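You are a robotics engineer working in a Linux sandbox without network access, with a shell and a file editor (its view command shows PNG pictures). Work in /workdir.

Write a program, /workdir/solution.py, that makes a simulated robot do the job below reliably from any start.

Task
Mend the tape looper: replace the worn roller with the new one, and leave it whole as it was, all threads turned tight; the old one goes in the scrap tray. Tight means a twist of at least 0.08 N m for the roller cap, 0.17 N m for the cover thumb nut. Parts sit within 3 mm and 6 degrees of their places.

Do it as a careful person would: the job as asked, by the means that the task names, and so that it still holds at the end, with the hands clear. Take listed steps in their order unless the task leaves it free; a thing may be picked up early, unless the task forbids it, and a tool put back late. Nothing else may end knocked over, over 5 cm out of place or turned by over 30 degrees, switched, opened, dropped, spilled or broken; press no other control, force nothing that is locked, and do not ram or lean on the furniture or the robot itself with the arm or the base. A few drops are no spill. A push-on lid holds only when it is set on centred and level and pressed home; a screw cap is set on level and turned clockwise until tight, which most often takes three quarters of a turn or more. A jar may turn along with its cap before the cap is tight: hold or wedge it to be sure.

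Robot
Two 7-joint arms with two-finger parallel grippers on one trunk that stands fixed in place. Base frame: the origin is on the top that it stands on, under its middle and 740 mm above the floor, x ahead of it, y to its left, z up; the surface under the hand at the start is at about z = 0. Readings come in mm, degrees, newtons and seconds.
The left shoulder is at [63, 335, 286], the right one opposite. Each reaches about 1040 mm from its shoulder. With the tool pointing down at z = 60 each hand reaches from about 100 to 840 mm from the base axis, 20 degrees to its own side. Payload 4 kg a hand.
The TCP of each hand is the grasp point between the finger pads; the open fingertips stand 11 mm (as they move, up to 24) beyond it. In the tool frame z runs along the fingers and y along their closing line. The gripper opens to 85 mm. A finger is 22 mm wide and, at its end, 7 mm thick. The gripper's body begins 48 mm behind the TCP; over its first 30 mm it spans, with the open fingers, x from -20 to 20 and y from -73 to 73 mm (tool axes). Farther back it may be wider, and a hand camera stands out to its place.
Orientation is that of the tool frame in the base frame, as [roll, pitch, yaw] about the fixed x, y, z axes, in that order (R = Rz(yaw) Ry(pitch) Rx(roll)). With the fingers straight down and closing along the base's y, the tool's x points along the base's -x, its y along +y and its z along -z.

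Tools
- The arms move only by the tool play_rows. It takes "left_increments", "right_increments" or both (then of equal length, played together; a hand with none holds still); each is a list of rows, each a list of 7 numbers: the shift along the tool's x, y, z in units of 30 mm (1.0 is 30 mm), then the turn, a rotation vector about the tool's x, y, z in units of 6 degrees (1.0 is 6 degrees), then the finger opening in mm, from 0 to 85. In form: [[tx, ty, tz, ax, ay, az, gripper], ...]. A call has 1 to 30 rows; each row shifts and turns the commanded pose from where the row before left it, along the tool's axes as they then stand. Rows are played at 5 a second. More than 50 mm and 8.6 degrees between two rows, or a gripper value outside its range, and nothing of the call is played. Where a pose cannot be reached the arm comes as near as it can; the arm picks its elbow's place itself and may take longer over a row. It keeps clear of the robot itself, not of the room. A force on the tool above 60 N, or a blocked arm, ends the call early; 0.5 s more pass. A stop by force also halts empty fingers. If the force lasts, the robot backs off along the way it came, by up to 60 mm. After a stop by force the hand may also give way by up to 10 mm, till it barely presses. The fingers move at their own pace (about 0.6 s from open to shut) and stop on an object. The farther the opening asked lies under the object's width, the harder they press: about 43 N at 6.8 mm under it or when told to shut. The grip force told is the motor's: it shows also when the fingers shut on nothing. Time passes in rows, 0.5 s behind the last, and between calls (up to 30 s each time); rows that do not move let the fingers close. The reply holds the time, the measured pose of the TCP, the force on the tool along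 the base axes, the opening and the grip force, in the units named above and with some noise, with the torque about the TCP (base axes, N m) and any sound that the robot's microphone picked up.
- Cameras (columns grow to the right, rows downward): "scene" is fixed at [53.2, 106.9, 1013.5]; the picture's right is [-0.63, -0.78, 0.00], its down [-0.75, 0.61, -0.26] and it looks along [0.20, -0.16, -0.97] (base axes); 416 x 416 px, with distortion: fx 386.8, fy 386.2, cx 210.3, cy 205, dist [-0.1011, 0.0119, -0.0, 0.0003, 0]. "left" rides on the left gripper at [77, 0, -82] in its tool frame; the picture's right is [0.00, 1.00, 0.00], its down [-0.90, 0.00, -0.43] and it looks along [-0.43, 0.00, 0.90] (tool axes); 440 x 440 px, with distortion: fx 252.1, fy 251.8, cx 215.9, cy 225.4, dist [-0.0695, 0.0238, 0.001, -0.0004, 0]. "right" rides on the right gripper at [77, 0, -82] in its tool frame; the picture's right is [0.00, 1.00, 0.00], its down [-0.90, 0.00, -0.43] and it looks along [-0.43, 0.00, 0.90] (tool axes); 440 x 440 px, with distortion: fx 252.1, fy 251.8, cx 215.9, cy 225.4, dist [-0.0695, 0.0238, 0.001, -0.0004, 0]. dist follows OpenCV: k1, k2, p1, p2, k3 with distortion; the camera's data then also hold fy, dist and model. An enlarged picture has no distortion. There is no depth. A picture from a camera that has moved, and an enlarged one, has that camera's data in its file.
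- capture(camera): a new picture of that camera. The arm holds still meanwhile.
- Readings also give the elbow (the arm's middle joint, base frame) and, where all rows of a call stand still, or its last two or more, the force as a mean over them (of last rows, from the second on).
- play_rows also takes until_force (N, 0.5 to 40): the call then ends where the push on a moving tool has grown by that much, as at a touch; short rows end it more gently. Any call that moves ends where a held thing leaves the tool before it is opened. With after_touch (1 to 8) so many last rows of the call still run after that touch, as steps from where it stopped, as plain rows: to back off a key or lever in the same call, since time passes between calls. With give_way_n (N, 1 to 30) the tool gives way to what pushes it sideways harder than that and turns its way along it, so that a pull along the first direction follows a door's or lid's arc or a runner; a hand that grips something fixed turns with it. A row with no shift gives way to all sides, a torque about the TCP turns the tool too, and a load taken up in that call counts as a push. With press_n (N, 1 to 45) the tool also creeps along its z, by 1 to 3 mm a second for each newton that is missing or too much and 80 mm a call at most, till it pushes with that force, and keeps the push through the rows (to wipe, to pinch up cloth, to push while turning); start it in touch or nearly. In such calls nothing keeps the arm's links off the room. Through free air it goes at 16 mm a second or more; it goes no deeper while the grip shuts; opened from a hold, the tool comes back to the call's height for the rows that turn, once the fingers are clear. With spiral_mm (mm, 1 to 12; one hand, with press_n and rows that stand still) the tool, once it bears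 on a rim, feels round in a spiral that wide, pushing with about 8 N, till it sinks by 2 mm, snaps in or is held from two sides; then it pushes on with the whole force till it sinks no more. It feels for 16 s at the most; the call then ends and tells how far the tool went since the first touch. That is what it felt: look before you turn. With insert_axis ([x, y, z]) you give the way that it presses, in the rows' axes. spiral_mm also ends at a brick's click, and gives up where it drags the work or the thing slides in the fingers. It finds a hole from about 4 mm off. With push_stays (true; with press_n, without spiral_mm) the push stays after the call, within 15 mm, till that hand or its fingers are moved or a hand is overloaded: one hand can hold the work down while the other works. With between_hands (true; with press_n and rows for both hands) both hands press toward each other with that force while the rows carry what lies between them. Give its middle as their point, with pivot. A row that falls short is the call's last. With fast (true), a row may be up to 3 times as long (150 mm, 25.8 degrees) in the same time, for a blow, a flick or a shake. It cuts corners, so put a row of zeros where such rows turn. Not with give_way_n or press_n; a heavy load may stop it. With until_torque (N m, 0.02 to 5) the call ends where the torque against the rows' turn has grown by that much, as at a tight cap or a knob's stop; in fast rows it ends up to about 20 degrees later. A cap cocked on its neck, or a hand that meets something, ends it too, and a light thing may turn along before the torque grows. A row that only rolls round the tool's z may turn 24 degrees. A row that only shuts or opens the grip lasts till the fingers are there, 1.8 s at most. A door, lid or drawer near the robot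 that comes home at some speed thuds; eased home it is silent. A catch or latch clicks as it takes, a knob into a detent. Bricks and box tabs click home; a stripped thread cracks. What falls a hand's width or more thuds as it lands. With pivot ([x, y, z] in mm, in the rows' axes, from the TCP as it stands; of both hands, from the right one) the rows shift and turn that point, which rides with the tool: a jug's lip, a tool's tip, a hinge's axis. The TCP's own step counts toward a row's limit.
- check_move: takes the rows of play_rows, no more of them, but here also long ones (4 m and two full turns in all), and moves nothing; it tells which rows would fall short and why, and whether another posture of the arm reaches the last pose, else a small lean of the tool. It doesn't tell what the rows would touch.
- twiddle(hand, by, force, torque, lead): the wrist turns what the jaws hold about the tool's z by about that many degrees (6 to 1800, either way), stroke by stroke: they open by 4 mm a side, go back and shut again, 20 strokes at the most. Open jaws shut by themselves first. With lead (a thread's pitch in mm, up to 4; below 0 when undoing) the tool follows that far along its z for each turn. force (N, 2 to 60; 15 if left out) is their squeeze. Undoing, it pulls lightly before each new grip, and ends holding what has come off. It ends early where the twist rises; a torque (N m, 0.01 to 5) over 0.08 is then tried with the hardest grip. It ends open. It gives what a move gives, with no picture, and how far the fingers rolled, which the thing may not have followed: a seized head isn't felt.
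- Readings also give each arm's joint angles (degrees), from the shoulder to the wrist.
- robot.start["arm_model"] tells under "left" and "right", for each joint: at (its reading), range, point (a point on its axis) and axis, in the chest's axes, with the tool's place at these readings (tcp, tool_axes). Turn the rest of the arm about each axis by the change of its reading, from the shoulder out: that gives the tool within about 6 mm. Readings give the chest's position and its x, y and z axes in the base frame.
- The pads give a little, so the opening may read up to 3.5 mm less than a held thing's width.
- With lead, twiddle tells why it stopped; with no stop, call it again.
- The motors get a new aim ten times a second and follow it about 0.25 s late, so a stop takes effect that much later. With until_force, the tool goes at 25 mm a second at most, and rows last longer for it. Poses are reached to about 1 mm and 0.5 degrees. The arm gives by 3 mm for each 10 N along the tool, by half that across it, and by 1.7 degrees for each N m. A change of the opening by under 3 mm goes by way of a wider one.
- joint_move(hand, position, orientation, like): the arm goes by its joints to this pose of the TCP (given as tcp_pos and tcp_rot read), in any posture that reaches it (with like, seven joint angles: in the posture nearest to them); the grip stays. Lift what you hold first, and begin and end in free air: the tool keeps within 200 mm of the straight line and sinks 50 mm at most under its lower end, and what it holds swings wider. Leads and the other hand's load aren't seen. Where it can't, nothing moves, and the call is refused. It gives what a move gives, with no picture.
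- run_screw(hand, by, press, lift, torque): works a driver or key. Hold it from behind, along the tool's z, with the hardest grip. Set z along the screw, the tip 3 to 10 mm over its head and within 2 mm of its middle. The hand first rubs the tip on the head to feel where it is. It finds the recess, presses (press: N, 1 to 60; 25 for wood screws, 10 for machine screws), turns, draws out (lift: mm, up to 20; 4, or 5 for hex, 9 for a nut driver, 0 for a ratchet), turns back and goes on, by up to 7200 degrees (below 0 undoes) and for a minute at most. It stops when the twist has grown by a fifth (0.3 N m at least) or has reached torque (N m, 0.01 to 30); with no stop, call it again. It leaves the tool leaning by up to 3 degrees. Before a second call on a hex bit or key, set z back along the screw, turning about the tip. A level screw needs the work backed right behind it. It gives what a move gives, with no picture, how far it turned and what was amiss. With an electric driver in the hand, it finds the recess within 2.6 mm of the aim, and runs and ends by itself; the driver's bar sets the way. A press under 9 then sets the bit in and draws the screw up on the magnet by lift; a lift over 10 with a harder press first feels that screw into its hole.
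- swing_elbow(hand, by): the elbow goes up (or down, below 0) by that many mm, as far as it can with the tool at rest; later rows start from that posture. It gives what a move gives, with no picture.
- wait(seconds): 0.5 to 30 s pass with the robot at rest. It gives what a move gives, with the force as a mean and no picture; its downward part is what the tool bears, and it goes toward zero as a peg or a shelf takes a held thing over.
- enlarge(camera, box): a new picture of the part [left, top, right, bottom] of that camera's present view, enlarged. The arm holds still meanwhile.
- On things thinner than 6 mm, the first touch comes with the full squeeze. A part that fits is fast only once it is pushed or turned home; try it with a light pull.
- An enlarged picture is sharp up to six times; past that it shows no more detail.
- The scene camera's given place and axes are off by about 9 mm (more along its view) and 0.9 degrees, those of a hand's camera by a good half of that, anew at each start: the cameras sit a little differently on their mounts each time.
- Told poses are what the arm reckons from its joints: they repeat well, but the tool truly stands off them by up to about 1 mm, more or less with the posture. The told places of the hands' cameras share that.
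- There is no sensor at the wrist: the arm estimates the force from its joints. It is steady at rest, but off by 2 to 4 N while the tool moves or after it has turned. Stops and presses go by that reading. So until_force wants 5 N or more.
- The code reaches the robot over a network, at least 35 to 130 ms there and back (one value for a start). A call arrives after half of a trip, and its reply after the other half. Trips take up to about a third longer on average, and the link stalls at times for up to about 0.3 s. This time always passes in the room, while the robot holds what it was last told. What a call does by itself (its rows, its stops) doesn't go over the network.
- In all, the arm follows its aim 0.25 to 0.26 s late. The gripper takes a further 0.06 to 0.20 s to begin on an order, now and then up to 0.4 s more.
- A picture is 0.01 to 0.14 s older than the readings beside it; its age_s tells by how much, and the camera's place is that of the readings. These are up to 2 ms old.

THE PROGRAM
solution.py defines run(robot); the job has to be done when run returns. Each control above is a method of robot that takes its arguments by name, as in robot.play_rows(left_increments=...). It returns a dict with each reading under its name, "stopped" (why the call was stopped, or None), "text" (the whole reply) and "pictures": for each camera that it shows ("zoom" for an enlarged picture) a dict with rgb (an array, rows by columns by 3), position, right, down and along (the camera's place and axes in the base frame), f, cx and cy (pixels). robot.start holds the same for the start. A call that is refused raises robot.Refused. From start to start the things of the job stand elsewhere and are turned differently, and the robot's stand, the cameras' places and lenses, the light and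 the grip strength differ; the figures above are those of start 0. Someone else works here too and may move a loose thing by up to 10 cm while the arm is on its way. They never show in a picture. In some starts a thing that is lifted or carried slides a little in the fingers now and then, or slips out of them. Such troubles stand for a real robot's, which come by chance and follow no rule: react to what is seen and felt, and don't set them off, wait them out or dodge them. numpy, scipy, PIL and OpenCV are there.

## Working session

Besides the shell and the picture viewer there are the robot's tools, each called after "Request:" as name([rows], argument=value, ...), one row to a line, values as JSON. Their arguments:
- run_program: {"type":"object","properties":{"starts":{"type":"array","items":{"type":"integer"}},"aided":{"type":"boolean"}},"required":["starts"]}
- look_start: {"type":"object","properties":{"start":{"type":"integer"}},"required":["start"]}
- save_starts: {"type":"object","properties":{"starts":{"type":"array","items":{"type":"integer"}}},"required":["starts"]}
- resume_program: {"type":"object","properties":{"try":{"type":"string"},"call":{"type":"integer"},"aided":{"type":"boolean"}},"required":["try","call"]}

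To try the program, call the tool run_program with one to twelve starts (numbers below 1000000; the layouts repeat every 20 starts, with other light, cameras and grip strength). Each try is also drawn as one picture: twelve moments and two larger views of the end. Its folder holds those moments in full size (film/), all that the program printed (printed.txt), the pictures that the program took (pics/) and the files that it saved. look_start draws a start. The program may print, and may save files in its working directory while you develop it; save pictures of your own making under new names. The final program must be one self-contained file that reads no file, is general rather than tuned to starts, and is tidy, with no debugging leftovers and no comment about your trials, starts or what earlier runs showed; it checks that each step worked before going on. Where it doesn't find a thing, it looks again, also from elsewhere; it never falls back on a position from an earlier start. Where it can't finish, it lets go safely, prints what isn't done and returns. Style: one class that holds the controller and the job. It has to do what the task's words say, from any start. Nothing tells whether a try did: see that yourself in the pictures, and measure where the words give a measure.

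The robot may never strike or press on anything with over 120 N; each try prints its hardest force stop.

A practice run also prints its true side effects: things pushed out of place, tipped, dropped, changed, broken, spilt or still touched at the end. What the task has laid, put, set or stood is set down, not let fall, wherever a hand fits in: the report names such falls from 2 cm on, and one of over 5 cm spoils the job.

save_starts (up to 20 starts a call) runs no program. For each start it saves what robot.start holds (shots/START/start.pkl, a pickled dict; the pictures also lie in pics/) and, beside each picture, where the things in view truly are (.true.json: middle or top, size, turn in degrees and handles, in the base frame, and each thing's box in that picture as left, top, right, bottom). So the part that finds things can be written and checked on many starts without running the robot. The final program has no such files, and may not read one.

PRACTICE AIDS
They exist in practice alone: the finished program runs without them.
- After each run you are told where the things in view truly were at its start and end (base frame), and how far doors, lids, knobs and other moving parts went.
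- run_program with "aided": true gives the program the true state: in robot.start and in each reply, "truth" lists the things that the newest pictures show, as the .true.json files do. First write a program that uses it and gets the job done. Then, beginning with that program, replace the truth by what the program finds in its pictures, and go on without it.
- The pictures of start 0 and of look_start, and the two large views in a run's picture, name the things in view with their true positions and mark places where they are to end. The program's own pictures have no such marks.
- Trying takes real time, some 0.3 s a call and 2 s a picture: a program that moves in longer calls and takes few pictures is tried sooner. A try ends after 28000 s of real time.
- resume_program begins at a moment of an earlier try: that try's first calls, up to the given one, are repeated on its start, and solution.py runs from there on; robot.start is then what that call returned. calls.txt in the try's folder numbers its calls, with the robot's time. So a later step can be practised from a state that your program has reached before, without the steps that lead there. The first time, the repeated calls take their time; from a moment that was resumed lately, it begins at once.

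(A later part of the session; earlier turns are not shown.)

View /tmp/m.png

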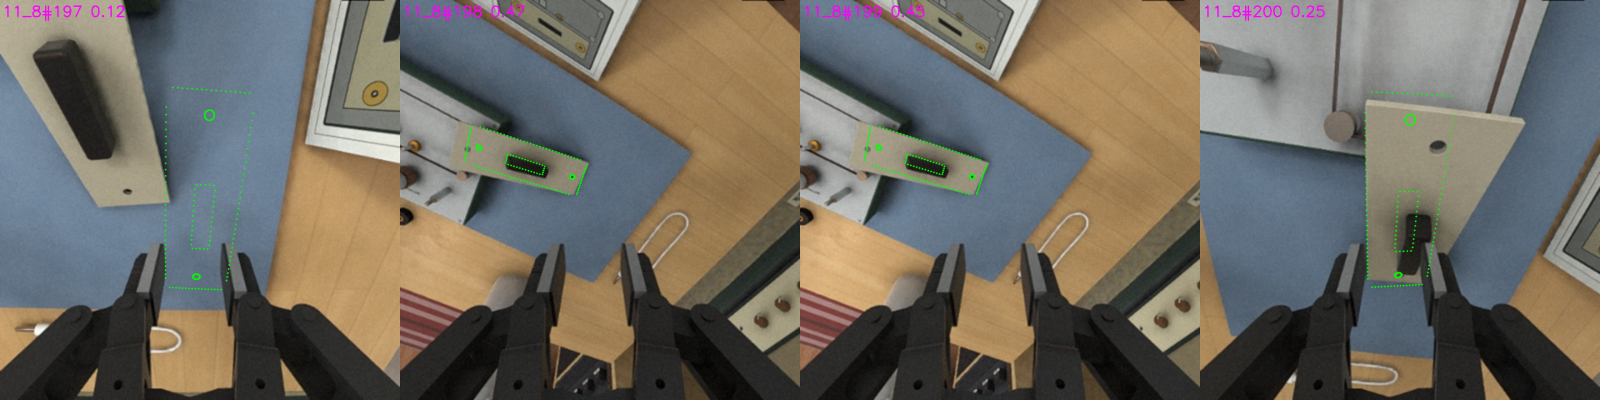

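```bash
cd /workdir && wc -l dev/main.py && sed -n 1,420p dev/main.py
```

```text
1097 dev/main.py
"""Replace the worn pinch roller of the tape looper.

The right hand does the work while the left one waits aside. Things are found by fitting
wire models of their edges to the pictures. Lengths are in mm and angles in degrees.
A pose is [x, y, z, tilt about x, tilt about y, yaw] in the base frame; a hand with no
tilt points straight down, closes along its y and has its camera toward its -x.
"""
from itertools import product
from types import SimpleNamespace

import cv2
import numpy as np
from scipy import ndimage
from scipy.optimize import least_squares
from scipy.spatial.transform import Rotation

# The robot.
TOOL_AXES = np.diag([-1.0, 1.0, -1.0, 1.0])
SHOULDER = np.array([63.0, -335.0, 286.0])
WRIST_HEIGHT, WRIST_REACH = 310.0, (270.0, 715.0)
TIP_LENGTH, TIP_HALF_WIDTH = 24.0, 11.0
WORK_POSTURE = [0, 20, -25, 100, 10, 60, 30]
RIGHT_REST = np.array([300.0, -520.0, 400.0, 0.0, 0.0, -150.0])
LEFT_REST = np.array([230.0, 630.0, 400.0, 0.0, 0.0, 150.0])
TRAVEL_Z, OVERVIEW_Z = 168.0, 300.0
STROKE = 230.0

# The work. The looper's own frame has its origin on the table, midway between the studs.
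MAT_Z, DECK_Z, TRAY_FLOOR_Z, TRAY_RIM_Z = 9.0, 58.0, 13.0, 31.0
STUD_Y, STUD_TOP_Z = 78.3, 113.0
PIN_TOP = (-4.7, -18.9, 89.5)
BODY_X, BODY_Y = 40.0, 6.7
PITCH = 1.0
CAP_TORQUE, NUT_TORQUE = 0.17, 0.27

# Wire models: (kind of edge, number of samples, centre, sizes...). The "near" and "far"
# arcs of a circle and the "sides" of a cylinder are those seen from the camera.
NUT = [("ring", 48, (0, 0, 8), 12.52), ("ring", 20, (0, 0, 8), 3.3), ("near", 18, (0, 0, -3), 12.5)]
NUT_UNDER = [("ring", 48, (0, 0, -3), 12.5), ("ring", 20, (0, 0, -8), 3.3), ("near", 18, (0, 0, 8), 12.5)]
CAP = [("near", 22, (0, 0, 6.5), 11.75), ("far", 30, (0, 0, 6), 12.4), ("near", 26, (0, 0, -6.4), 12.6),
       ("sides", 10, (0, 0, 5.5), 12.6, 11.5)]
CAP_UNDER = [("ring", 48, (0, 0, -6.2), 12.45), ("ring", 20, (0, 0, -6.5), 3.3), ("near", 18, (0, 0, 6), 12.45)]
ROLLER = [("ring", 48, (0, 0, 7.7), 16), ("ring", 28, (0, 0, 7.7), 6), ("near", 8, (0, 0, 7.7), 3.3),
          ("near", 16, (0, 0, -7.5), 16)]
COVER = [("box", 100, (0, 0, 2), 32, 95.4), ("box", 36, (0, 0, 19.3), 7.8, 29.6),
         ("ring", 20, (0, STUD_Y, 2), 3.6), ("ring", 20, (0, -STUD_Y, 2), 3.6)]
STUD = [("ring", 30, (0, 0, 0), 2), ("sides", 24, (0, 0, -2), 3, 9), ("far", 10, (0, 0, -1.7), 3)]
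PIN = [("ring", 30, (0, 0, 0), 2), ("sides", 30, (0, 0, -2), 3, 20), ("ring", 36, (0, 0, -23), 8.75),
       ("near", 8, (0, 0, -22.5), 3)]
GUIDES = [(BODY_X + x, BODY_Y + y) for x in (8, 75) for y in (-105, 105)]
DECK = [("box", 100, (BODY_X, BODY_Y, DECK_Z), 92.3, 122)] + [("ring", 10, (x, y, 78), 7.5) for x, y in GUIDES]
WHOLE = DECK + [("box", 60, (0, 0, 102), 32, 95.4), ("box", 30, (0, 0, 119), 8, 30),
                ("ring", 16, (0, STUD_Y, 118), 12.5), ("ring", 16, (0, -STUD_Y, 118), 12.5)]

# What stands up from the looper, as (x, y, half length, half width, top).
LOOPER_BLOCKS = [(BODY_X, BODY_Y, 95, 125, DECK_Z), (*PIN_TOP[:2], 9, 9, 67), (-5, 12, 8, 24, 63),
                 (BODY_X + 12, BODY_Y, 12, 113, 82), (BODY_X + 75, BODY_Y, 8, 113, 82),
                 (BODY_X + 42, BODY_Y + 106, 40, 7, 82), (BODY_X + 42, BODY_Y - 106, 40, 7, 82),
                 (0, STUD_Y, 6, 6, STUD_TOP_Z), (0, -STUD_Y, 6, 6, STUD_TOP_Z)]

CELL = 3.0
TABLE = np.stack(np.meshgrid(np.arange(30, 680, CELL), np.arange(-660, 660, CELL), indexing="ij"), -1)
FAIR_MATCH, SURE_MATCH = 0.42, 0.55


class LooperRepair:
    """The arm's controller, its vision and the steps of the repair.

    A step that meets a setback raises RuntimeError and is then tried anew from what is seen.
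    """

    def __init__(self, robot):
        self.robot = robot
        self.state = robot.start
        self.aim = self.hand()
        self.opening = 85.0
        self.held = None
        self.lenses = robot.start["pictures"]
        self.corrections = {"right": np.zeros(6), "scene": np.zeros(6)}
        self.mount = np.linalg.inv(self.frame(self.aim)) @ self.camera_frame(self.lenses["right"])
        self.looper = self.tray = self.mat = self.mat_size = self.bare_mat = None
        self.nuts = [self.make_part(f"{side} thumb nut", NUT, (0, y, STUD_TOP_Z), STUD, seat=110.0, half=8.0,
                                    width=25.0, hold=19.5, under=NUT_UNDER, turns=6.3, torque=NUT_TORQUE)
                     for side, y in (("right", -STUD_Y), ("left", STUD_Y))]
        self.cap = self.make_part("roller cap", CAP, PIN_TOP, STUD, seat=89.5, half=6.5, width=25.0, hold=20.0,
                                  under=CAP_UNDER, turns=2.95, torque=CAP_TORQUE, warmth=(-1.0, 0.9))
        self.worn, self.new = [self.make_part(name, ROLLER, PIN_TOP, PIN, seat=74.6, half=7.6, width=32.0,
                                              hold=19.0, warmth=warmth)
                               for name, warmth in (("worn roller", (0.55, 9.0)), ("new roller", (-1.0, 0.55)))]
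        self.cover = self.make_part("cover", COVER, (0, 0, STUD_TOP_Z), STUD, seat=100.0, half=2.0, width=16.0,
                                    hold=29.5)
        self.parts = [*self.nuts, self.cap, self.worn, self.new, self.cover]

    @staticmethod
    def make_part(name, shape, post, post_shape, under=None, turns=0.0, torque=0.0, warmth=(-1.0, 9.0), **sizes):
        """A part's record.

        post is the top of what it slides onto, in the looper's frame; seat is the height of its
        middle when fitted; half is half its height; hold is how far its middle is held beyond
        the TCP; warmth bounds log(red / blue) of its face; wound is how far it is screwed on.
        """
        return SimpleNamespace(name=name, shape=shape, post=np.array(post, float), post_shape=post_shape,
                               under=under, turns=turns, torque=torque, warmth=warmth, wound=360.0 * turns,
                               pose=None, in_hand=None, **sizes)

    # ------------------------------------------------------------------ geometry

    @staticmethod
    def pose(xy, z, yaw=0.0, lean=0.0):
        """A pose that leans about its own y axis."""
        turn = np.radians(yaw)
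        return np.array([xy[0], xy[1], z, -lean * np.sin(turn), lean * np.cos(turn), yaw])

    @staticmethod
    def frame(pose):
        matrix = np.eye(4)
        matrix[:3, :3] = (Rotation.from_rotvec([pose[3], pose[4], 0], degrees=True)
                          * Rotation.from_rotvec([0, 0, pose[5]], degrees=True)).as_matrix()
        matrix[:3, 3] = pose[:3]
        return matrix

    def pose_of(self, frame, near_yaw=0.0):
        x, y, z = frame[:3, 2]
        tilt = np.array([-y, x]) * np.degrees(np.arctan2(np.hypot(x, y), z)) / max(np.hypot(x, y), 1e-12)
        spin = self.frame([0, 0, 0, *tilt, 0]).T @ frame
        yaw = np.degrees(np.arctan2(spin[1, 0], spin[0, 0]))
        return np.array([*frame[:3, 3], *tilt, near_yaw + self.wrap(yaw - near_yaw)])

    @staticmethod
    def wrap(angle, period=360.0):
        return (angle + period / 2) % period - period / 2

    @staticmethod
    def raised(pose, by):
        return pose + [0, 0, by, 0, 0, 0]

    @staticmethod
    def tilt(pose):
        return float(np.hypot(pose[3], pose[4]))

    @staticmethod
    def apart(a, b):
        return float(np.hypot(a[0] - b[0], a[1] - b[1]))

    def to_base(self, pose, points):
        frame = self.frame(pose)
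        return np.asarray(points) @ frame[:3, :3].T + frame[:3, 3]

    def to_plan(self, pose, points):
        """The x and y of points as seen from a pose, leaving its tilt aside."""
        return (np.asarray(points)[..., :2] - pose[:2]) @ self.frame([0, 0, 0, 0, 0, pose[5]])[:2, :2]

    # ------------------------------------------------------------------ arm

    def hand(self, side="right", near_yaw=-100.0):
        """The measured pose of a hand."""
        frame = np.eye(4)
        frame[:3, :3] = Rotation.from_euler("xyz", self.state[f"{side}_tcp_rot"], degrees=True).as_matrix()
        frame[:3, 3] = self.state[f"{side}_tcp_pos"]
        return self.pose_of(frame @ TOOL_AXES, near_yaw)

    @staticmethod
    def easy_yaw(xy):
        """The yaw at which the wrist, above xy, is in the middle of its range."""
        return float(np.clip(np.degrees(np.arctan2(xy[1] - SHOULDER[1], xy[0] - SHOULDER[0])) - 150, -150, -60))

    def rows(self, poses):
        """The rows that lead through the given poses."""
        tools = [self.frame(pose) @ TOOL_AXES for pose in poses]
        steps = [np.linalg.inv(a) @ b for a, b in zip(tools, tools[1:])]
        return [np.r_[step[:3, 3] / 30, Rotation.from_matrix(step[:3, :3]).as_rotvec(degrees=True) / 6,
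                      self.opening].round(6).tolist() for step in steps]

    def play(self, rows, **options):
        """Play rows on the right arm and tell why it stopped, if it did."""
        for first in range(0, len(rows), 30):
            self.state = self.robot.play_rows(right_increments=rows[first:first + 30], **options)
            if "out of reach" in self.state["text"]:
                self.aim = self.hand()
                raise RuntimeError("the arm fell short of its aim")
            self.check_hold()
            if self.state["stopped"]:
                break
        return self.state["stopped"]

    def check_hold(self):
        part = self.held
        if part and (self.state["right_opening"] < part.width - 6 or "left the tool" in self.state["text"]):
            self.aim, self.held, last = self.hand(), None, self.held_pose(part)
            on_post = self.apart(last, self.seat(part)) < 4
            part.pose = self.pose(last, part.seat + PITCH * part.turns if on_post
                                  else self.ground(last, part) + part.half, last[5])
            raise RuntimeError(f"the {part.name} left the fingers")

    def move(self, goal, step=40.0, pause=0, until_force=None):
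        """Go straight to a pose. With until_force, tell whether a touch ended the move."""
        start, goal = self.aim, np.array(goal, float)
        span = goal - start
        poses, turn_step = [start], 8.4
        if abs(span[5]) > 20 and np.linalg.norm(span[:3]) < 4 and self.tilt(span) < 4:
            poses, turn_step = [start, np.r_[goal[:2], start[2], goal[3:5], start[5]]], 23.5
        rest = goal - poses[-1]
        count = max(np.linalg.norm(rest[:3]) / step, (abs(rest[5]) + self.tilt(rest)) / turn_step, 1)
        poses += list(np.linspace(poses[-1], goal, int(np.ceil(count)) + 1)[1:]) + [goal] * pause
        self.aim = goal
        stopped = self.play(self.rows(poses), **({"until_force": until_force} if until_force else {}))
        if stopped and not until_force:
            self.aim = self.hand()
            raise RuntimeError(f"the arm was stopped ({stopped})")
        if stopped:
            self.aim = start + span * ((self.hand() - start)[:3] @ span[:3]) / max(span[:3] @ span[:3], 1e-6)
        return bool(stopped)

    def settle(self, goal, step=20.0):
        """Reach a pose as closely as the arm's steps of 1 mm and 0.5 degrees allow."""
        grain = np.array([1, 1, 1, 0.5, 0.5, 0.5])
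        self.move(goal, step, pause=1)
        for _ in range(2):
            error = self.hand(near_yaw=goal[5]) - goal
            off = np.abs(error) > [0.58, 0.58, 0.8, 0.45, 0.45, 0.35]
            if not off.any():
                break
            self.aim = self.aim + off * np.round(error / grain) * grain
            self.move(goal, step, pause=1)

    def route(self, goal):
        """The corners of a way to a pose that passes over everything on the mat."""
        start, end = self.aim.copy(), np.array(goal, float)
        start[2], end[2] = max(start[2], TRAVEL_Z), max(end[2], TRAVEL_Z)
        return [start, end, np.array(goal, float)]

    def travel(self, goal):
        for corner in self.route(goal):
            if np.abs(corner - self.aim).max() > 0.01:
                self.move(corner, pause=int(np.allclose(corner, goal)))

    def in_reach(self, goal):
        return WRIST_REACH[0] < np.linalg.norm(self.to_base(goal, [0, 0, WRIST_HEIGHT]) - SHOULDER) < WRIST_REACH[1]

    def can_travel(self, goal):
        start, end, goal = self.route(goal)
        poses = [self.aim, *np.linspace(start, end, 12), *np.linspace(end, goal, 5)[1:]]
        return "fall short" not in self.robot.check_move(right_increments=self.rows(poses))["text"]

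    def lower(self, touch_z, step=1.5, force=6.0):
        """Sink until something bears the hand, which is expected at touch_z; tell whether it did."""
        goal = self.raised(self.aim, touch_z - 6 - self.aim[2])
        for _ in range(4):
            before = self.aim[2]
            if not self.move(goal, step, until_force=force):
                return False
            if self.aim[2] < touch_z + 1.5 or before - self.aim[2] < 0.8:
                break
        return True

    def fingers(self, opening):
        self.opening = float(opening)
        self.play(self.rows([self.aim, self.aim]))

    def release(self, part, room=10.0):
        self.held = None
        self.fingers(part.width + room)

    def grip(self, part, squeeze=None):
        """Close on a part, by squeeze mm under its width or else as hard as the fingers can."""
        self.fingers(part.width - squeeze if squeeze else 0.0)
        if abs(self.state["right_opening"] - part.width) > 3.0 or self.state["right_grip_force"] < 2.0:
            self.release(part)
            raise RuntimeError(f"the fingers did not close on the {part.name}")

    # ------------------------------------------------------------------ cameras

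    @staticmethod
    def camera_frame(picture):
        frame = np.eye(4)
        frame[:3] = np.column_stack([picture[key] for key in ("right", "down", "along", "position")])
        return frame

    def view(self, picture, correction, told=None):
        """A picture together with its camera's corrected place."""
        frame = (self.camera_frame(picture) if told is None else told) @ self.frame(correction)
        return SimpleNamespace(picture=picture, eye=frame[:3, 3], axes=frame[:3, :3], fields={})

    def look(self, camera="right", at=None, radius=0.0):
        """Take a picture, enlarged to the given radius around a point if there is one."""
        correction, lens = self.corrections[camera], self.lenses[camera]
        if at is None:
            return self.view(self.robot.capture(camera=camera)["pictures"][camera], correction)
        whole = self.view(lens, correction, self.frame(self.hand()) @ self.mount if camera == "right" else None)
        size = lens["rgb"].shape[0]
        half = int(np.clip(radius * self.scale(whole, at), size / 12 + 1, size / 2 - 1))
        u, v = np.clip(self.project(whole, at[:3]), half, size - 1 - half).astype(int).tolist()
        reply = self.robot.enlarge(camera=camera, box=[u - half, v - half, u + half, v + half])
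        return self.view(reply["pictures"]["zoom"], correction)

    @staticmethod
    def scale(view, point):
        """Pixels per mm at a point."""
        return view.picture["f"] / max((point[:3] - view.eye) @ view.axes[:, 2], 30.0)

    @staticmethod
    def project(view, points):
        lens = view.picture
        local = (points - view.eye) @ view.axes
        depth = np.maximum(local[..., 2], 1.0)
        x, y = np.clip(local[..., 0] / depth, -1.5, 1.5), np.clip(local[..., 1] / depth, -1.5, 1.5)
        if lens.get("dist") is not None:
            k1, k2, p1, p2, k3 = lens["dist"]
            r2 = x * x + y * y
            gain = 1 + r2 * (k1 + r2 * (k2 + r2 * k3))
            x, y = (x * gain + 2 * p1 * x * y + p2 * (r2 + 2 * x * x),
                    y * gain + p1 * (r2 + 2 * y * y) + 2 * p2 * x * y)
        return np.stack([lens["cx"] + lens["f"] * x, lens["cy"] + lens.get("fy", lens["f"]) * y], -1)

    def colours(self, view, points):
        """The picture's colours at a grid of points; NaN outside it."""
        pixels = self.project(view, points).astype(np.float32)
        return cv2.remap(view.picture["rgb"].astype(np.float32), pixels, None, cv2.INTER_LINEAR,
                         borderValue=(np.nan,) * 3)

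    def plan(self, view, heights, grid=TABLE):
        """The picture redrawn from straight above, in log colours."""
        return np.log(self.colours(view, np.dstack([grid, np.broadcast_to(heights, grid.shape[:2])])) + 8)

    # ------------------------------------------------------------------ model fitting

    def outline(self, view, shape, pose):
        """Points and tangents, in the model's own frame, of the edges that a view shows."""
        eye = (view.eye - pose[:3]) @ self.frame(pose)[:3, :3]
        points, tangents = [], []
        for kind, count, centre, *size in shape:
            lines = []
            toward = np.arctan2(eye[1] - centre[1], eye[0] - centre[0])
            spread = np.arccos(min(0.9, size[0] / max(self.apart(eye, centre), 1e-6)))
            if kind == "box":
                corners = np.array([[1, 1, 0], [-1, 1, 0], [-1, -1, 0], [1, -1, 0]]) * [*size, 0]
                lines = [(a, b - a, count * (0.1 + 0.15 * np.linalg.norm(b - a) / sum(size)))
                         for a, b in zip(corners, np.roll(corners, 1, 0))]
            elif kind == "sides":
                lines = [(size[0] * np.array([np.cos(a), np.sin(a), 0]), np.array([0, 0, -size[1]]), count / 2)
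                         for a in (toward - spread, toward + spread)]
            else:
                ends = {"ring": (0, 2 * np.pi), "near": (-spread, spread), "far": (spread, 2 * np.pi - spread)}
                angles = toward + np.linspace(*ends[kind], 2 * count + 1)[1::2]
                points.append(centre + size[0] * np.c_[np.cos(angles), np.sin(angles), 0 * angles])
                tangents.append(np.c_[-np.sin(angles), np.cos(angles), 0 * angles])
            for first, along, samples in lines:
                points.append(centre + first + np.linspace(0.07, 0.93, int(samples))[:, None] * along)
                tangents.append(np.tile(along / np.linalg.norm(along), (int(samples), 1)))
        return np.vstack(points), np.vstack(tangents)

    def draw(self, view, shape, pose):
        """A model's edge points, their pixels and the normals of the edges there."""
        points, tangents = self.outline(view, shape, pose)
        pixels = self.project(view, self.to_base(pose, points))
        along = self.project(view, self.to_base(pose, points + 0.1 * tangents)) - pixels
        return points, pixels, along[:, ::-1] * [1, -1] / (np.linalg.norm(along, axis=1, keepdims=True) + 1e-9)

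    @staticmethod
    def smoothed(view, blur):
        return cv2.GaussianBlur(np.sqrt(view.picture["rgb"].astype(np.float32)), (0, 0), blur)

    def match(self, view, shape, pose, shifts=np.zeros((1, 3)), blur=1.2, all_round=False):
        """For each shift of a model, how well the picture's edges run along its own (-1 to 1).

        With all_round each direction counts alike, so that one straight edge makes no match.
        """
        if blur not in view.fields:
            image = self.smoothed(view, blur)
            slope = cv2.Sobel(image, -1, 1, 0) + 1j * cv2.Sobel(image, -1, 0, 1)
            power = (np.abs(slope) ** 2).sum(2)
            around = cv2.GaussianBlur(power, (0, 0), 3 * blur)
            view.fields[blur] = np.pad((slope ** 2).sum(2) / (power + 0.2 * around + 2 * np.median(power) + 1e-4), 1)
        field = view.fields[blur]
        points, _, normals = self.draw(view, shape, pose)
        pixels = self.project(view, self.to_base(pose, points) + shifts[:, None])
        index = np.clip(pixels + 1.5, 0, len(field) - 1).astype(int)
        weights = 1 / (6 + ((normals @ normals.T) ** 8).sum(1)) if all_round else None
        return np.average((field[index[..., 1], index[..., 0]] * (normals @ [1, -1j]) ** 2).real, 1, weights)

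    def edges(self, view, shape, pose, reach):
        """Pair a model's points with the picture's edges that lie within reach pixels of them."""
        points, pixels, normals = self.draw(view, shape, pose)
        offsets = np.arange(-reach - 1, reach + 1.01, 0.25)
        probes = (pixels[:, None] + offsets[:, None] * normals[:, None]).astype(np.float32)
        image = self.smoothed(view, 1.0)
        profiles = cv2.remap(image, probes, None, cv2.INTER_LINEAR, borderMode=cv2.BORDER_REPLICATE)
        steep = np.linalg.norm(ndimage.gaussian_filter1d(profiles, 2, axis=1, order=1, mode="nearest"), axis=2)
        peaks = steep * (steep >= ndimage.maximum_filter1d(steep, 5, axis=1)) * (np.abs(offsets) < reach - 0.3)
        best = (np.sqrt(peaks) * np.exp(-0.7 * (offsets / reach) ** 2)).argmax(1)
        strength = peaks[np.arange(len(best)), best]
        inside = ((pixels > reach) & (pixels < len(image) - 1 - reach)).all(1)
        weights = inside * strength ** 2 / (strength ** 2 + 0.025 ** 2)
        return points, pixels + offsets[best, None] * normals, normals * weights[:, None]

    def misfit(self, view, pose, edges):
        points, pixels, normals = edges
        return ((self.project(view, self.to_base(pose, points)) - pixels) * normals).sum(1)

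    def refine(self, views, shape, pose, slack, reaches=(6, 4, 3)):
        """Fit a model to the edges near it; slack is how far each number of the pose may stray."""
        start = pose
        for reach in reaches:
            pairs = [(view, self.edges(view, shape, pose, reach)) for view in views]

            def errors(trial):
                off = np.concatenate([self.misfit(view, trial, edges) for view, edges in pairs])
                return np.r_[0.7 * np.sign(off) * np.sqrt(np.log1p((off / 0.7) ** 2)), (trial - start) / slack]

            pose = least_squares(errors, pose, method="lm", max_nfev=80).x
        return pose

    def find(self, view, shape, guesses, span, step, slack):
        """Search within span of each guessed pose; give the best fit and its match."""
        line = np.arange(-span, span + step / 2, step)
        shifts = np.array([(x, y, 0) for x in line for y in line])
        blur = round(max(1.2, 0.6 * step * self.scale(view, guesses[0])), 1)
        leads = []
        for guess in guesses:
            scores = self.match(view, shape, guess, shifts, blur)
```

```bash
cd /workdir && sed -n 420,780p dev/main.py
```

```text
            scores = self.match(view, shape, guess, shifts, blur)
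            tops = scores == ndimage.maximum_filter(scores.reshape(len(line), -1), 3).ravel()
            leads += [(scores[i], guess + np.r_[shifts[i], 0, 0, 0]) for i in np.argsort(-scores * tops)[:2]]
        leads.sort(key=lambda lead: -lead[0])
        fits = [self.refine([view], shape, pose, slack, (2 + 1.5 * blur, 2.5 + 0.5 * blur, 2.5))
                for _, pose in leads[:3]]
        scores = [self.match(view, shape, pose)[0] for pose in fits]
        return fits[int(np.argmax(scores))], max(scores)

    @staticmethod
    def variants(pose, heights=(0,), yaws=(0,)):
        return [pose + [0, 0, z, 0, 0, yaw] for z in heights for yaw in yaws]

    # ------------------------------------------------------------------ the bench

    def blue(self, view):
        """Where a view shows the bare mat."""
        plan = self.plan(view, MAT_Z)
        blueness = cv2.blur(np.nan_to_num(plan[..., 2] - plan[..., 0], nan=-1.0), (3, 3))
        return blueness > np.percentile(blueness, 90) - 0.17

    def find_mat(self, view):
        labels, _ = ndimage.label(ndimage.binary_opening(self.blue(view), iterations=2))
        if not labels.any():
            raise RuntimeError("the mat was not found")
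        self.bare_mat = labels == 1 + np.bincount(labels.ravel())[1:].argmax()
        self.mat, self.mat_size = self.rectangle(TABLE[self.bare_mat])

    def rectangle(self, points):
        """The pose and half sizes of the smallest rectangle around some points."""
        centre, _, angle = cv2.minAreaRect(points.astype(np.float32))
        pose = self.pose(centre, 0.0, self.wrap(angle, 90.0))
        return pose, np.abs(self.to_plan(pose, points)).max(0)

    def find_tray(self, view):
        """Look for the red, square tray and tell whether the view shows the whole of it."""
        grid = cv2.resize(TABLE, None, fx=2, fy=2)
        plan = np.nan_to_num(self.plan(view, TRAY_RIM_Z - 2, grid))
        red = (plan[..., 0] - plan[..., 1] > 0.45) & (plan @ [1, -2, 1] > 0.2)
        labels, _ = ndimage.label(ndimage.binary_opening(ndimage.binary_closing(red, iterations=2)))
        areas = np.bincount(labels.ravel())[1:] * (CELL / 2) ** 2
        for label in np.argsort(-areas)[:np.count_nonzero(areas > 2500)]:
            pose, size = self.rectangle(grid[labels == label + 1])
            if np.abs(size - 51).max() < 7:
                self.tray = pose
                return True
        return False

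    def find_looper(self, view, shape):
        """Find the looper as the widest thing on the mat."""
        on_mat = (np.abs(self.to_plan(self.mat, TABLE)) < self.mat_size).all(-1)
        depth = ndimage.distance_transform_edt(on_mat & ~self.blue(view))
        middle = TABLE[depth >= 0.9 * depth.max()].mean(0)
        guesses = [self.pose(self.to_base(self.pose(middle, 0, yaw), [-BODY_X, -BODY_Y, 0]), 0, yaw)
                   for yaw in range(-180, 180, 4)]
        self.looper, score = self.find(view, shape, guesses, 60, 4, [20, 20, 5, 0.01, 0.01, 5])
        if score < 0.3:
            raise RuntimeError("the looper was not found")

    def track_looper(self, shape, span):
        """Find the looper from where the hand is and tell whether it was there."""
        yaws = np.arange(-3, 4) * 2 if span < 60 else np.arange(-10, 11) * 3
        pose, score = self.find(self.look(), shape, self.variants(self.looper, yaws=yaws), span, 2.5,
                                [20, 20, 5, 0.01, 0.01, 5])
        if score > 0.3:
            self.move_looper(self.pose(pose, 0.0, pose[5]))
        return score > 0.3

    def move_looper(self, pose):
        """Note a new place for the looper and for the parts on its posts."""
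        motion = self.frame(pose) @ np.linalg.inv(self.frame(self.looper))
        for part in filter(self.on_post, self.parts):
            part.pose = self.pose_of(motion @ self.frame(part.pose), part.pose[5])
        self.looper = pose

    def blocks(self, without=None):
        """Upright blocks (pose, half sizes, top) around all that stands on the table."""
        blocks = [(self.pose(self.to_base(self.looper, [x, y, 0]), 0, self.looper[5]), (a, b), top)
                  for x, y, a, b, top in LOOPER_BLOCKS]
        if self.tray is not None:
            blocks += [(self.pose(self.to_base(self.tray, [x, y, 0]), 0, self.tray[5]), (50 - abs(x), 50 - abs(y)),
                        TRAY_RIM_Z) for x, y in ((47, 0), (-47, 0), (0, 47), (0, -47))]
        for part in self.parts:
            if part.pose is None or part is without or part is self.held:
                continue
            if part is self.cover:
                blocks += [(part.pose, (32, 96), part.pose[2] + 2), (part.pose, (8, 30), part.pose[2] + 20)]
            else:
                blocks.append((part.pose, (0.45 * part.width,) * 2, part.pose[2] + part.half))
        return blocks

    def ground(self, points, without=None):
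        """The height of the flat surface under some points: table, mat, tray, deck or cover."""
        body = self.pose(self.to_base(self.looper, [BODY_X, BODY_Y, 0]), 0, self.looper[5])
        floors = [(self.mat, self.mat_size, MAT_Z), (body, (95, 125), DECK_Z)]
        if self.tray is not None:
            floors.append((self.tray, (48, 48), TRAY_FLOOR_Z))
        if self.cover.pose is not None and self.cover is not without and self.cover is not self.held:
            floors.append((self.cover.pose, (32, 96), self.cover.pose[2] + 2))
        return np.max([top * (np.abs(self.to_plan(pose, points)) < size).all(-1) for pose, size, top in floors], 0)

    def clearance(self, hand, opening, blocks):
        """The least distance between the hand and the blocks."""
        half = opening / 2
        solids = [((-11, 11), (side * half, side * (half + thick)), heights) for side in (-1, 1)
                  for thick, heights in ((7, (-TIP_LENGTH, -14)), (14, (-14, 10)), (26, (10, 48)))]
        solids += [((-20, 20), (-68, 68), (48, 78)), ((-45, 45), (-50, 50), (78, 90)),
                   ((-102, -45), (-28, 28), (58, 70))]
        points = self.to_base(hand, np.vstack([
            list(product(*(np.linspace(a, b, 2 + int(abs(b - a) / 9)) for a, b in solid))) for solid in solids]))
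        gaps = [np.c_[np.abs(self.to_plan(pose, points)) - size, points[:, 2] - top] for pose, size, top in blocks]
        return min(np.linalg.norm(np.maximum(gap, 0), axis=1).min() for gap in gaps)

    def best_stance(self, hands, part, opening, least_room=2.0):
        """Of some hand poses, the most upright, unstrained and roomy one that the arm can take."""
        behind_mat = self.pose(self.to_base(self.mat, [self.mat_size[0] + 150, 0, 0]), 0, self.mat[5])
        blocks = self.blocks(part) + [(behind_mat, (140, 300), 60), (behind_mat, (115, 300), 265)]
        rated = []
        for hand in filter(self.in_reach, hands):
            room = self.clearance(hand, opening, blocks)
            if room >= least_room:
                rated.append((self.tilt(hand) + abs(hand[5] - self.easy_yaw(hand)) / 30 - 2 * min(room, 14), hand))
        rated.sort(key=lambda entry: entry[0])
        return next((hand for _, hand in rated[:12] if self.can_travel(hand)), None)

    def yaws(self, xy, along=None):
        """The yaws that the hand can take above xy; with along, only those parallel to that yaw."""
        easy = self.easy_yaw(xy)
        turns = np.arange(-120, 121, 15) if along is None else self.wrap(along - easy + np.array([0, 180]))
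        return [easy + turn for turn in turns if abs(turn) <= 125]

    # ------------------------------------------------------------------ finding parts

    def seat(self, part):
        """The pose that a part has when it is fitted."""
        return self.pose(self.to_base(self.looper, part.post), part.seat, self.looper[5])

    def on_post(self, part):
        return part.pose is not None and self.apart(part.pose, self.seat(part)) < 4

    def calibrate(self):
        """Find the hand camera's true place on the hand from views of both nuts from several sides."""
        sights = []

        def solve():
            def errors(x):
                places, strays = x[6:10].reshape(2, 2), x[10:].reshape(-1, 3)
                off = [self.misfit(self.view(picture, x[:6]),
                                   self.pose(places[nut], self.nuts[nut].seat) + np.r_[strays[stand], 0, 0, 0], edges)
                       for stand, nut, picture, edges in sights]
                return np.r_[0.4 * np.concatenate(off), x[:3] / 6, x[3:6] / 0.6, x[10:] / 0.3]

            start = np.r_[self.corrections["right"], self.nuts[0].pose[:2], self.nuts[1].pose[:2],
                          np.zeros(3 * (sights[-1][0] + 1))]
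            x = least_squares(errors, least_squares(errors, start, max_nfev=8).x, loss="soft_l1", max_nfev=8).x
            self.corrections["right"] = x[:6]
            self.place_looper(x[6:8], x[8:10])
            return np.abs(x[10:]).max()

        stands = [((0, 1), 235, -90), ((0, 1), 235, 90), ((1,), 168, 90), ((1,), 168, -90),
                  ((0,), 168, 70), ((0,), 168, -110)]
        for stand, (seen, height, turn) in enumerate(stands):
            above = np.mean([self.seat(self.nuts[nut]) for nut in seen], 0)
            self.travel(self.pose(above, height, self.easy_yaw(above) + turn))
            if len(seen) == 2 and not self.track_looper(WHOLE, 55):
                raise RuntimeError("the hand camera does not show the looper")
            for nut in seen:
                guess = self.seat(self.nuts[nut])
                view = self.look(at=guess, radius=28)
                self.nuts[nut].pose, score = self.find(view, NUT, self.variants(guess, (-6, 0, 6)), 9, 0.6,
                                                       [5, 5, 5, 0.3, 0.3, 0.01])
                if score < FAIR_MATCH:
                    raise RuntimeError("a thumb nut was not made out")
                sights.append((stand, nut, view.picture, self.edges(view, NUT, self.nuts[nut].pose, 2.0)))
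            if stand == 1:
                solve()
        if solve() > 1.5:
            raise RuntimeError("the views of the thumb nuts do not agree")

    def place_looper(self, right_stud, left_stud):
        dx, dy = left_stud[:2] - right_stud[:2]
        self.looper = self.pose((right_stud[:2] + left_stud[:2]) / 2, 0.0, np.degrees(np.arctan2(-dx, dy)))

    def sight_post(self, post, shape, turn=0.0):
        """Measure the top of a stud or of the pin from above, and move the looper's place with it."""
        for attempt in range(4):
            if attempt == 2:
                self.travel(self.pose(self.looper, OVERVIEW_Z, self.easy_yaw(self.looper)))
                self.track_looper(DECK, 120)
            guess = self.pose(self.to_base(self.looper, post), post[2])
            self.travel(self.pose(guess, post[2] + 79, self.easy_yaw(guess) + self.wrap(turn - 70 * attempt, 240)))
            pose, score = self.find(self.look(at=self.raised(guess, -8), radius=22), shape, [guess], 5, 0.25,
                                    [3, 3, 0.05, 0.01, 0.01, 0.01])
            if score > FAIR_MATCH:
                self.looper[:2] += (pose - guess)[:2]
                return pose
        raise RuntimeError("a post of the looper was not made out")

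    def may_be(self, view, part, pose):
        """Whether what is seen at a pose has the part's colour and is none of the other parts."""
        angles = np.linspace(0, 2 * np.pi, 24)
        face = np.c_[np.cos(angles), np.sin(angles), 0 * angles] * 0.35 * part.width + [0, 0, part.half / 2]
        red, _, blue = np.median(np.nan_to_num(self.colours(view, self.to_base(pose, face)[None])[0]), 0) + 8
        others = [other.pose for other in self.parts if other is not part and other.pose is not None]
        return (part.warmth[0] < np.log(red / blue) < part.warmth[1]
                and all(np.linalg.norm((other - pose)[:3]) > 9 for other in others))

    def examine(self, part, guess, span, camera="right"):
        """Look closely for a part near a guessed pose, however it lies; give its pose and its match."""
        if part is self.cover:
            return self.find(self.look(camera), COVER, self.variants(guess, yaws=(-4, -2, 0, 2, 4)), span, 1.2,
                             [9, 9, 1, 0.5, 0.5, 5])
        view = self.look(camera, guess, part.width / 2 + 9 + span)
        lies = [self.pose(guess, guess[2] + 5 * (lean == 90), yaw, lean)
                for lean in (14, 28, 42, 90) for yaw in range(0, 360, 15)]
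        lies += [self.pose(guess, guess[2] + z, 0, lean) for z in (-9, 0, 9) for lean in (0, 179)]
        face_up = [(view.eye - lie[:3]) @ self.frame(lie)[:3, 2] > 0 for lie in lies]
        trials = [(part.shape, [self.pose(guess, guess[2])], [5, 5, 1, 0.3, 0.3, 0.01]),
                  (part.shape, np.array(lies)[face_up], [5, 5, 4, 8, 8, 0.01]),
                  (part.under, np.array(lies)[np.invert(face_up)], [5, 5, 4, 8, 8, 0.01])]
        best, best_score = guess, 0.0
        for shape, guesses, slack in trials:
            if shape and best_score < 0.62:
                pose, _ = self.find(view, shape, guesses, span, max(0.7, span / 18), slack)
                flanks = [("sides", 16, (0, 0, part.half), part.width / 2, 11)]
                score = self.match(view, shape + flanks * (self.tilt(pose) > 10), pose, all_round=True)[0]
                if score > best_score + 0.05 and self.may_be(view, part, pose):
                    best, best_score = pose, score
        above_ground = best[2] - part.half - self.ground(best, part)
        if abs(above_ground) < 3 and self.tilt(best) < 3:
            best = best - np.r_[(view.eye - best[:3]) * above_ground / (view.eye[2] - best[2]), 0, 0, 0]
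        return best, best_score

    def spots(self, view, part):
        """Poses at which a view shows something that may be the part, the likeliest first."""
        if part is self.cover:
            levels = [z + part.half - part.pose[2] for z in (MAT_Z, 98, STUD_TOP_Z)]
            guesses = self.variants(self.pose(part.pose, part.pose[2], part.pose[5]), levels, range(-88, 90, 4))
            return [self.find(view, COVER, guesses, 132, 4, [20, 20, 6, 6, 6, 5])[0]]
        heights = self.ground(TABLE) + part.half
        plan = ndimage.convolve(self.plan(view, heights + 4), np.full((3, 3, 1), 1 / 9))
        reach = (part.width / 2 + 11) / CELL
        contrasts = [np.linalg.norm(plan - np.roll(plan, (round(reach * np.cos(a)), round(reach * np.sin(a))), (0, 1)),
                                    axis=2) for a in np.linspace(0, 2 * np.pi, 12, endpoint=False)]
        merit = np.sort(np.nan_to_num(contrasts), axis=0)[2]
        merit[(self.to_plan(self.mat, TABLE)[..., 0] > self.mat_size[0] + 20) | (TABLE[..., 0] < 60)] = 0
        for pose, size, _ in self.blocks(part):
            if min(size) < 25:
                merit[(np.abs(self.to_plan(pose, TABLE)) < np.add(size, 6)).all(-1)] = 0
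        if part.pose is not None:
            merit /= 1 + np.linalg.norm(TABLE - part.pose[:2], axis=2) / 250
        cells = np.argwhere((merit == ndimage.maximum_filter(merit, 11)) & (merit > 0.12))
        cells = sorted(map(tuple, cells), key=lambda cell: -merit[cell])[:7]
        return [self.pose(TABLE[cell], heights[cell]) for cell in cells]

    def leads(self, part):
        """Poses at which a part may be: its last, then those seen near there, from above and along the mat."""
        stations = [None] + [self.to_base(self.mat, [0, y, 0]) for y in (-200, 0, 200, -380)]
        if part.pose is not None:
            stations.insert(0, part.pose)
            yield part.pose
        for station in stations:
            camera = "scene" if station is None else "right"
            self.travel(RIGHT_REST if station is None else self.overview(station))
            guesses = [part.pose] if station is part.pose and self.on_post(part) and self.track_looper(DECK, 120) else []
            fits = [self.examine(part, guess, 15, camera) for guess in guesses + self.spots(self.look(camera), part)]
            yield from [pose for pose, score in sorted(fits, key=lambda fit: -fit[1]) if score > FAIR_MATCH]

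    def overview(self, xy):
        """A high pose, as nearly above xy as the arm easily reaches."""
        way = np.array([np.clip(xy[0], 220, self.mat[0] + 90), xy[1]]) - SHOULDER[:2]
        above = SHOULDER[:2] + way * np.clip(np.linalg.norm(way), 220, 600) / np.linalg.norm(way)
        return self.pose(above, OVERVIEW_Z, self.easy_yaw(above))

    def held_pose(self, part):
        return self.pose_of(self.frame(self.hand()) @ part.in_hand, part.pose[5])

    def take_hold(self, part):
        self.held = part
        part.in_hand = np.linalg.inv(self.frame(self.hand())) @ self.frame(part.pose)
        part.in_hand[1, 3] = 0.0

    @staticmethod
    def slant(part):
        """The angle about the fingers' closing line by which a held part is off the hand's axis."""
        return float(np.degrees(np.arctan2(part.in_hand[0, 2], part.in_hand[2, 2])))

    def sight_held(self, part):
        """Measure how the held part sits between the fingers."""
        expected, hand = self.held_pose(part), self.hand()
        view = self.look() if part is self.cover else self.look(at=expected, radius=part.width / 2 + 14)
        spin = 3 if part is self.cover else 0.01
        pose, score = self.find(view, part.shape, [expected], 2, 0.5, [1, 1, 0.3, 0.7, 0.7, spin])
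        slid = [self.pose_of(self.frame(self.pose(expected, expected[2] + z, hand[5], lean) * [1, 1, 1, 1, 1, 0])
                             @ self.frame(expected * [0, 0, 0, 1, 1, 1]), expected[5])
                for z in (-9, -6, -3, 0, 3) for lean in (-20, -12, -5, 0, 5, 12, 20)]
        loose, loose_score = self.find(view, part.shape, slid, 7, 0.7, [4, 4, 4, 6, 6, spin])
        if loose_score > score + 0.04:
            pose, score = loose, loose_score
        if score < 0.3:
            raise RuntimeError(f"the {part.name} was not made out between the fingers")
        if part is self.cover:
            ends = [self.look(at=self.to_base(pose, [0, y, 2]), radius=42) for y in (-STUD_Y, STUD_Y)]
            pose = self.refine(ends, COVER, pose, [1, 1, 1, 1, 0.5, 1])
        part.in_hand = np.linalg.inv(self.frame(hand)) @ self.frame(pose)

    def sits_well(self, part):
        x, _, z = part.in_hand[:3, 3]
        return abs(self.slant(part)) < 6 and abs(x) < 5 and -2.5 < -z - part.hold < 5

    # ------------------------------------------------------------------ handling parts

    def grasp_pose(self, part, pose):
        """A hand pose for gripping a part at a pose, leaning where the reach calls for it, or None."""
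        if part is self.cover:
            yaws = self.yaws(pose, pose[5] + 90)
        else:
            yaws = self.yaws(pose, np.degrees(np.arctan2(-pose[3], pose[4])) if 8 < self.tilt(pose) < 172 else None)
        hands = []
        for yaw, lean in product(yaws, (0, -12, 12, -20, 20, -28, 28, -38, 38)):
            sine, cosine = np.sin(np.radians(lean)), np.cos(np.radians(lean))
            tip = [-7 * sine, 0, part.hold - TIP_LENGTH + TIP_HALF_WIDTH * abs(sine)]
            place = self.to_base(self.pose(pose, pose[2], yaw), tip + TIP_LENGTH * np.array([sine, 0, cosine]))
            hands.append(self.pose(place, place[2], yaw, lean))
        return self.best_stance(hands, part, part.width + 10)

    def approach(self, part):
        """Hover over a part that has just been seen from there; give the pose for gripping it."""
        self.fingers(part.width + 16)
        for guess in self.leads(part):
            for _ in range(3):
                hand = self.grasp_pose(part, guess)
                if hand is None:
                    break
                self.travel(self.raised(hand, 70 if part is self.cover else 42))
                pose, score = self.examine(part, guess, 12)
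                if score < (FAIR_MATCH if part is self.cover else SURE_MATCH):
                    break
                off, guess = pose - guess, pose
                if np.linalg.norm(off[:3]) < 5 and self.frame(pose)[:3, 2] @ self.frame(pose - off)[:3, 2] > 0.99:
                    part.pose = pose
                    return hand + off * [1, 1, 1, 0, 0, part is self.cover]
        raise RuntimeError(f"the {part.name} was not found where the hand can get at it")

    def descend(self, hand):
        """Bring the open fingers down around a part."""
        self.settle(self.raised(hand, 22))
        for _ in range(2):
            if not self.move(hand, 5.0, until_force=9):
                return self.settle(hand)
        raise RuntimeError("the fingers met something on their way down")

    def fetch(self, part):
        """Take a part in hand from wherever it is, unscrewing it if it sits on its thread."""
        if self.held is part:
            return
        hand = self.approach(part)
        self.fingers(part.width + 10)
        if part.wound > 0 or (part.turns and self.on_post(part)):
            self.unscrew(part)
        else:
```

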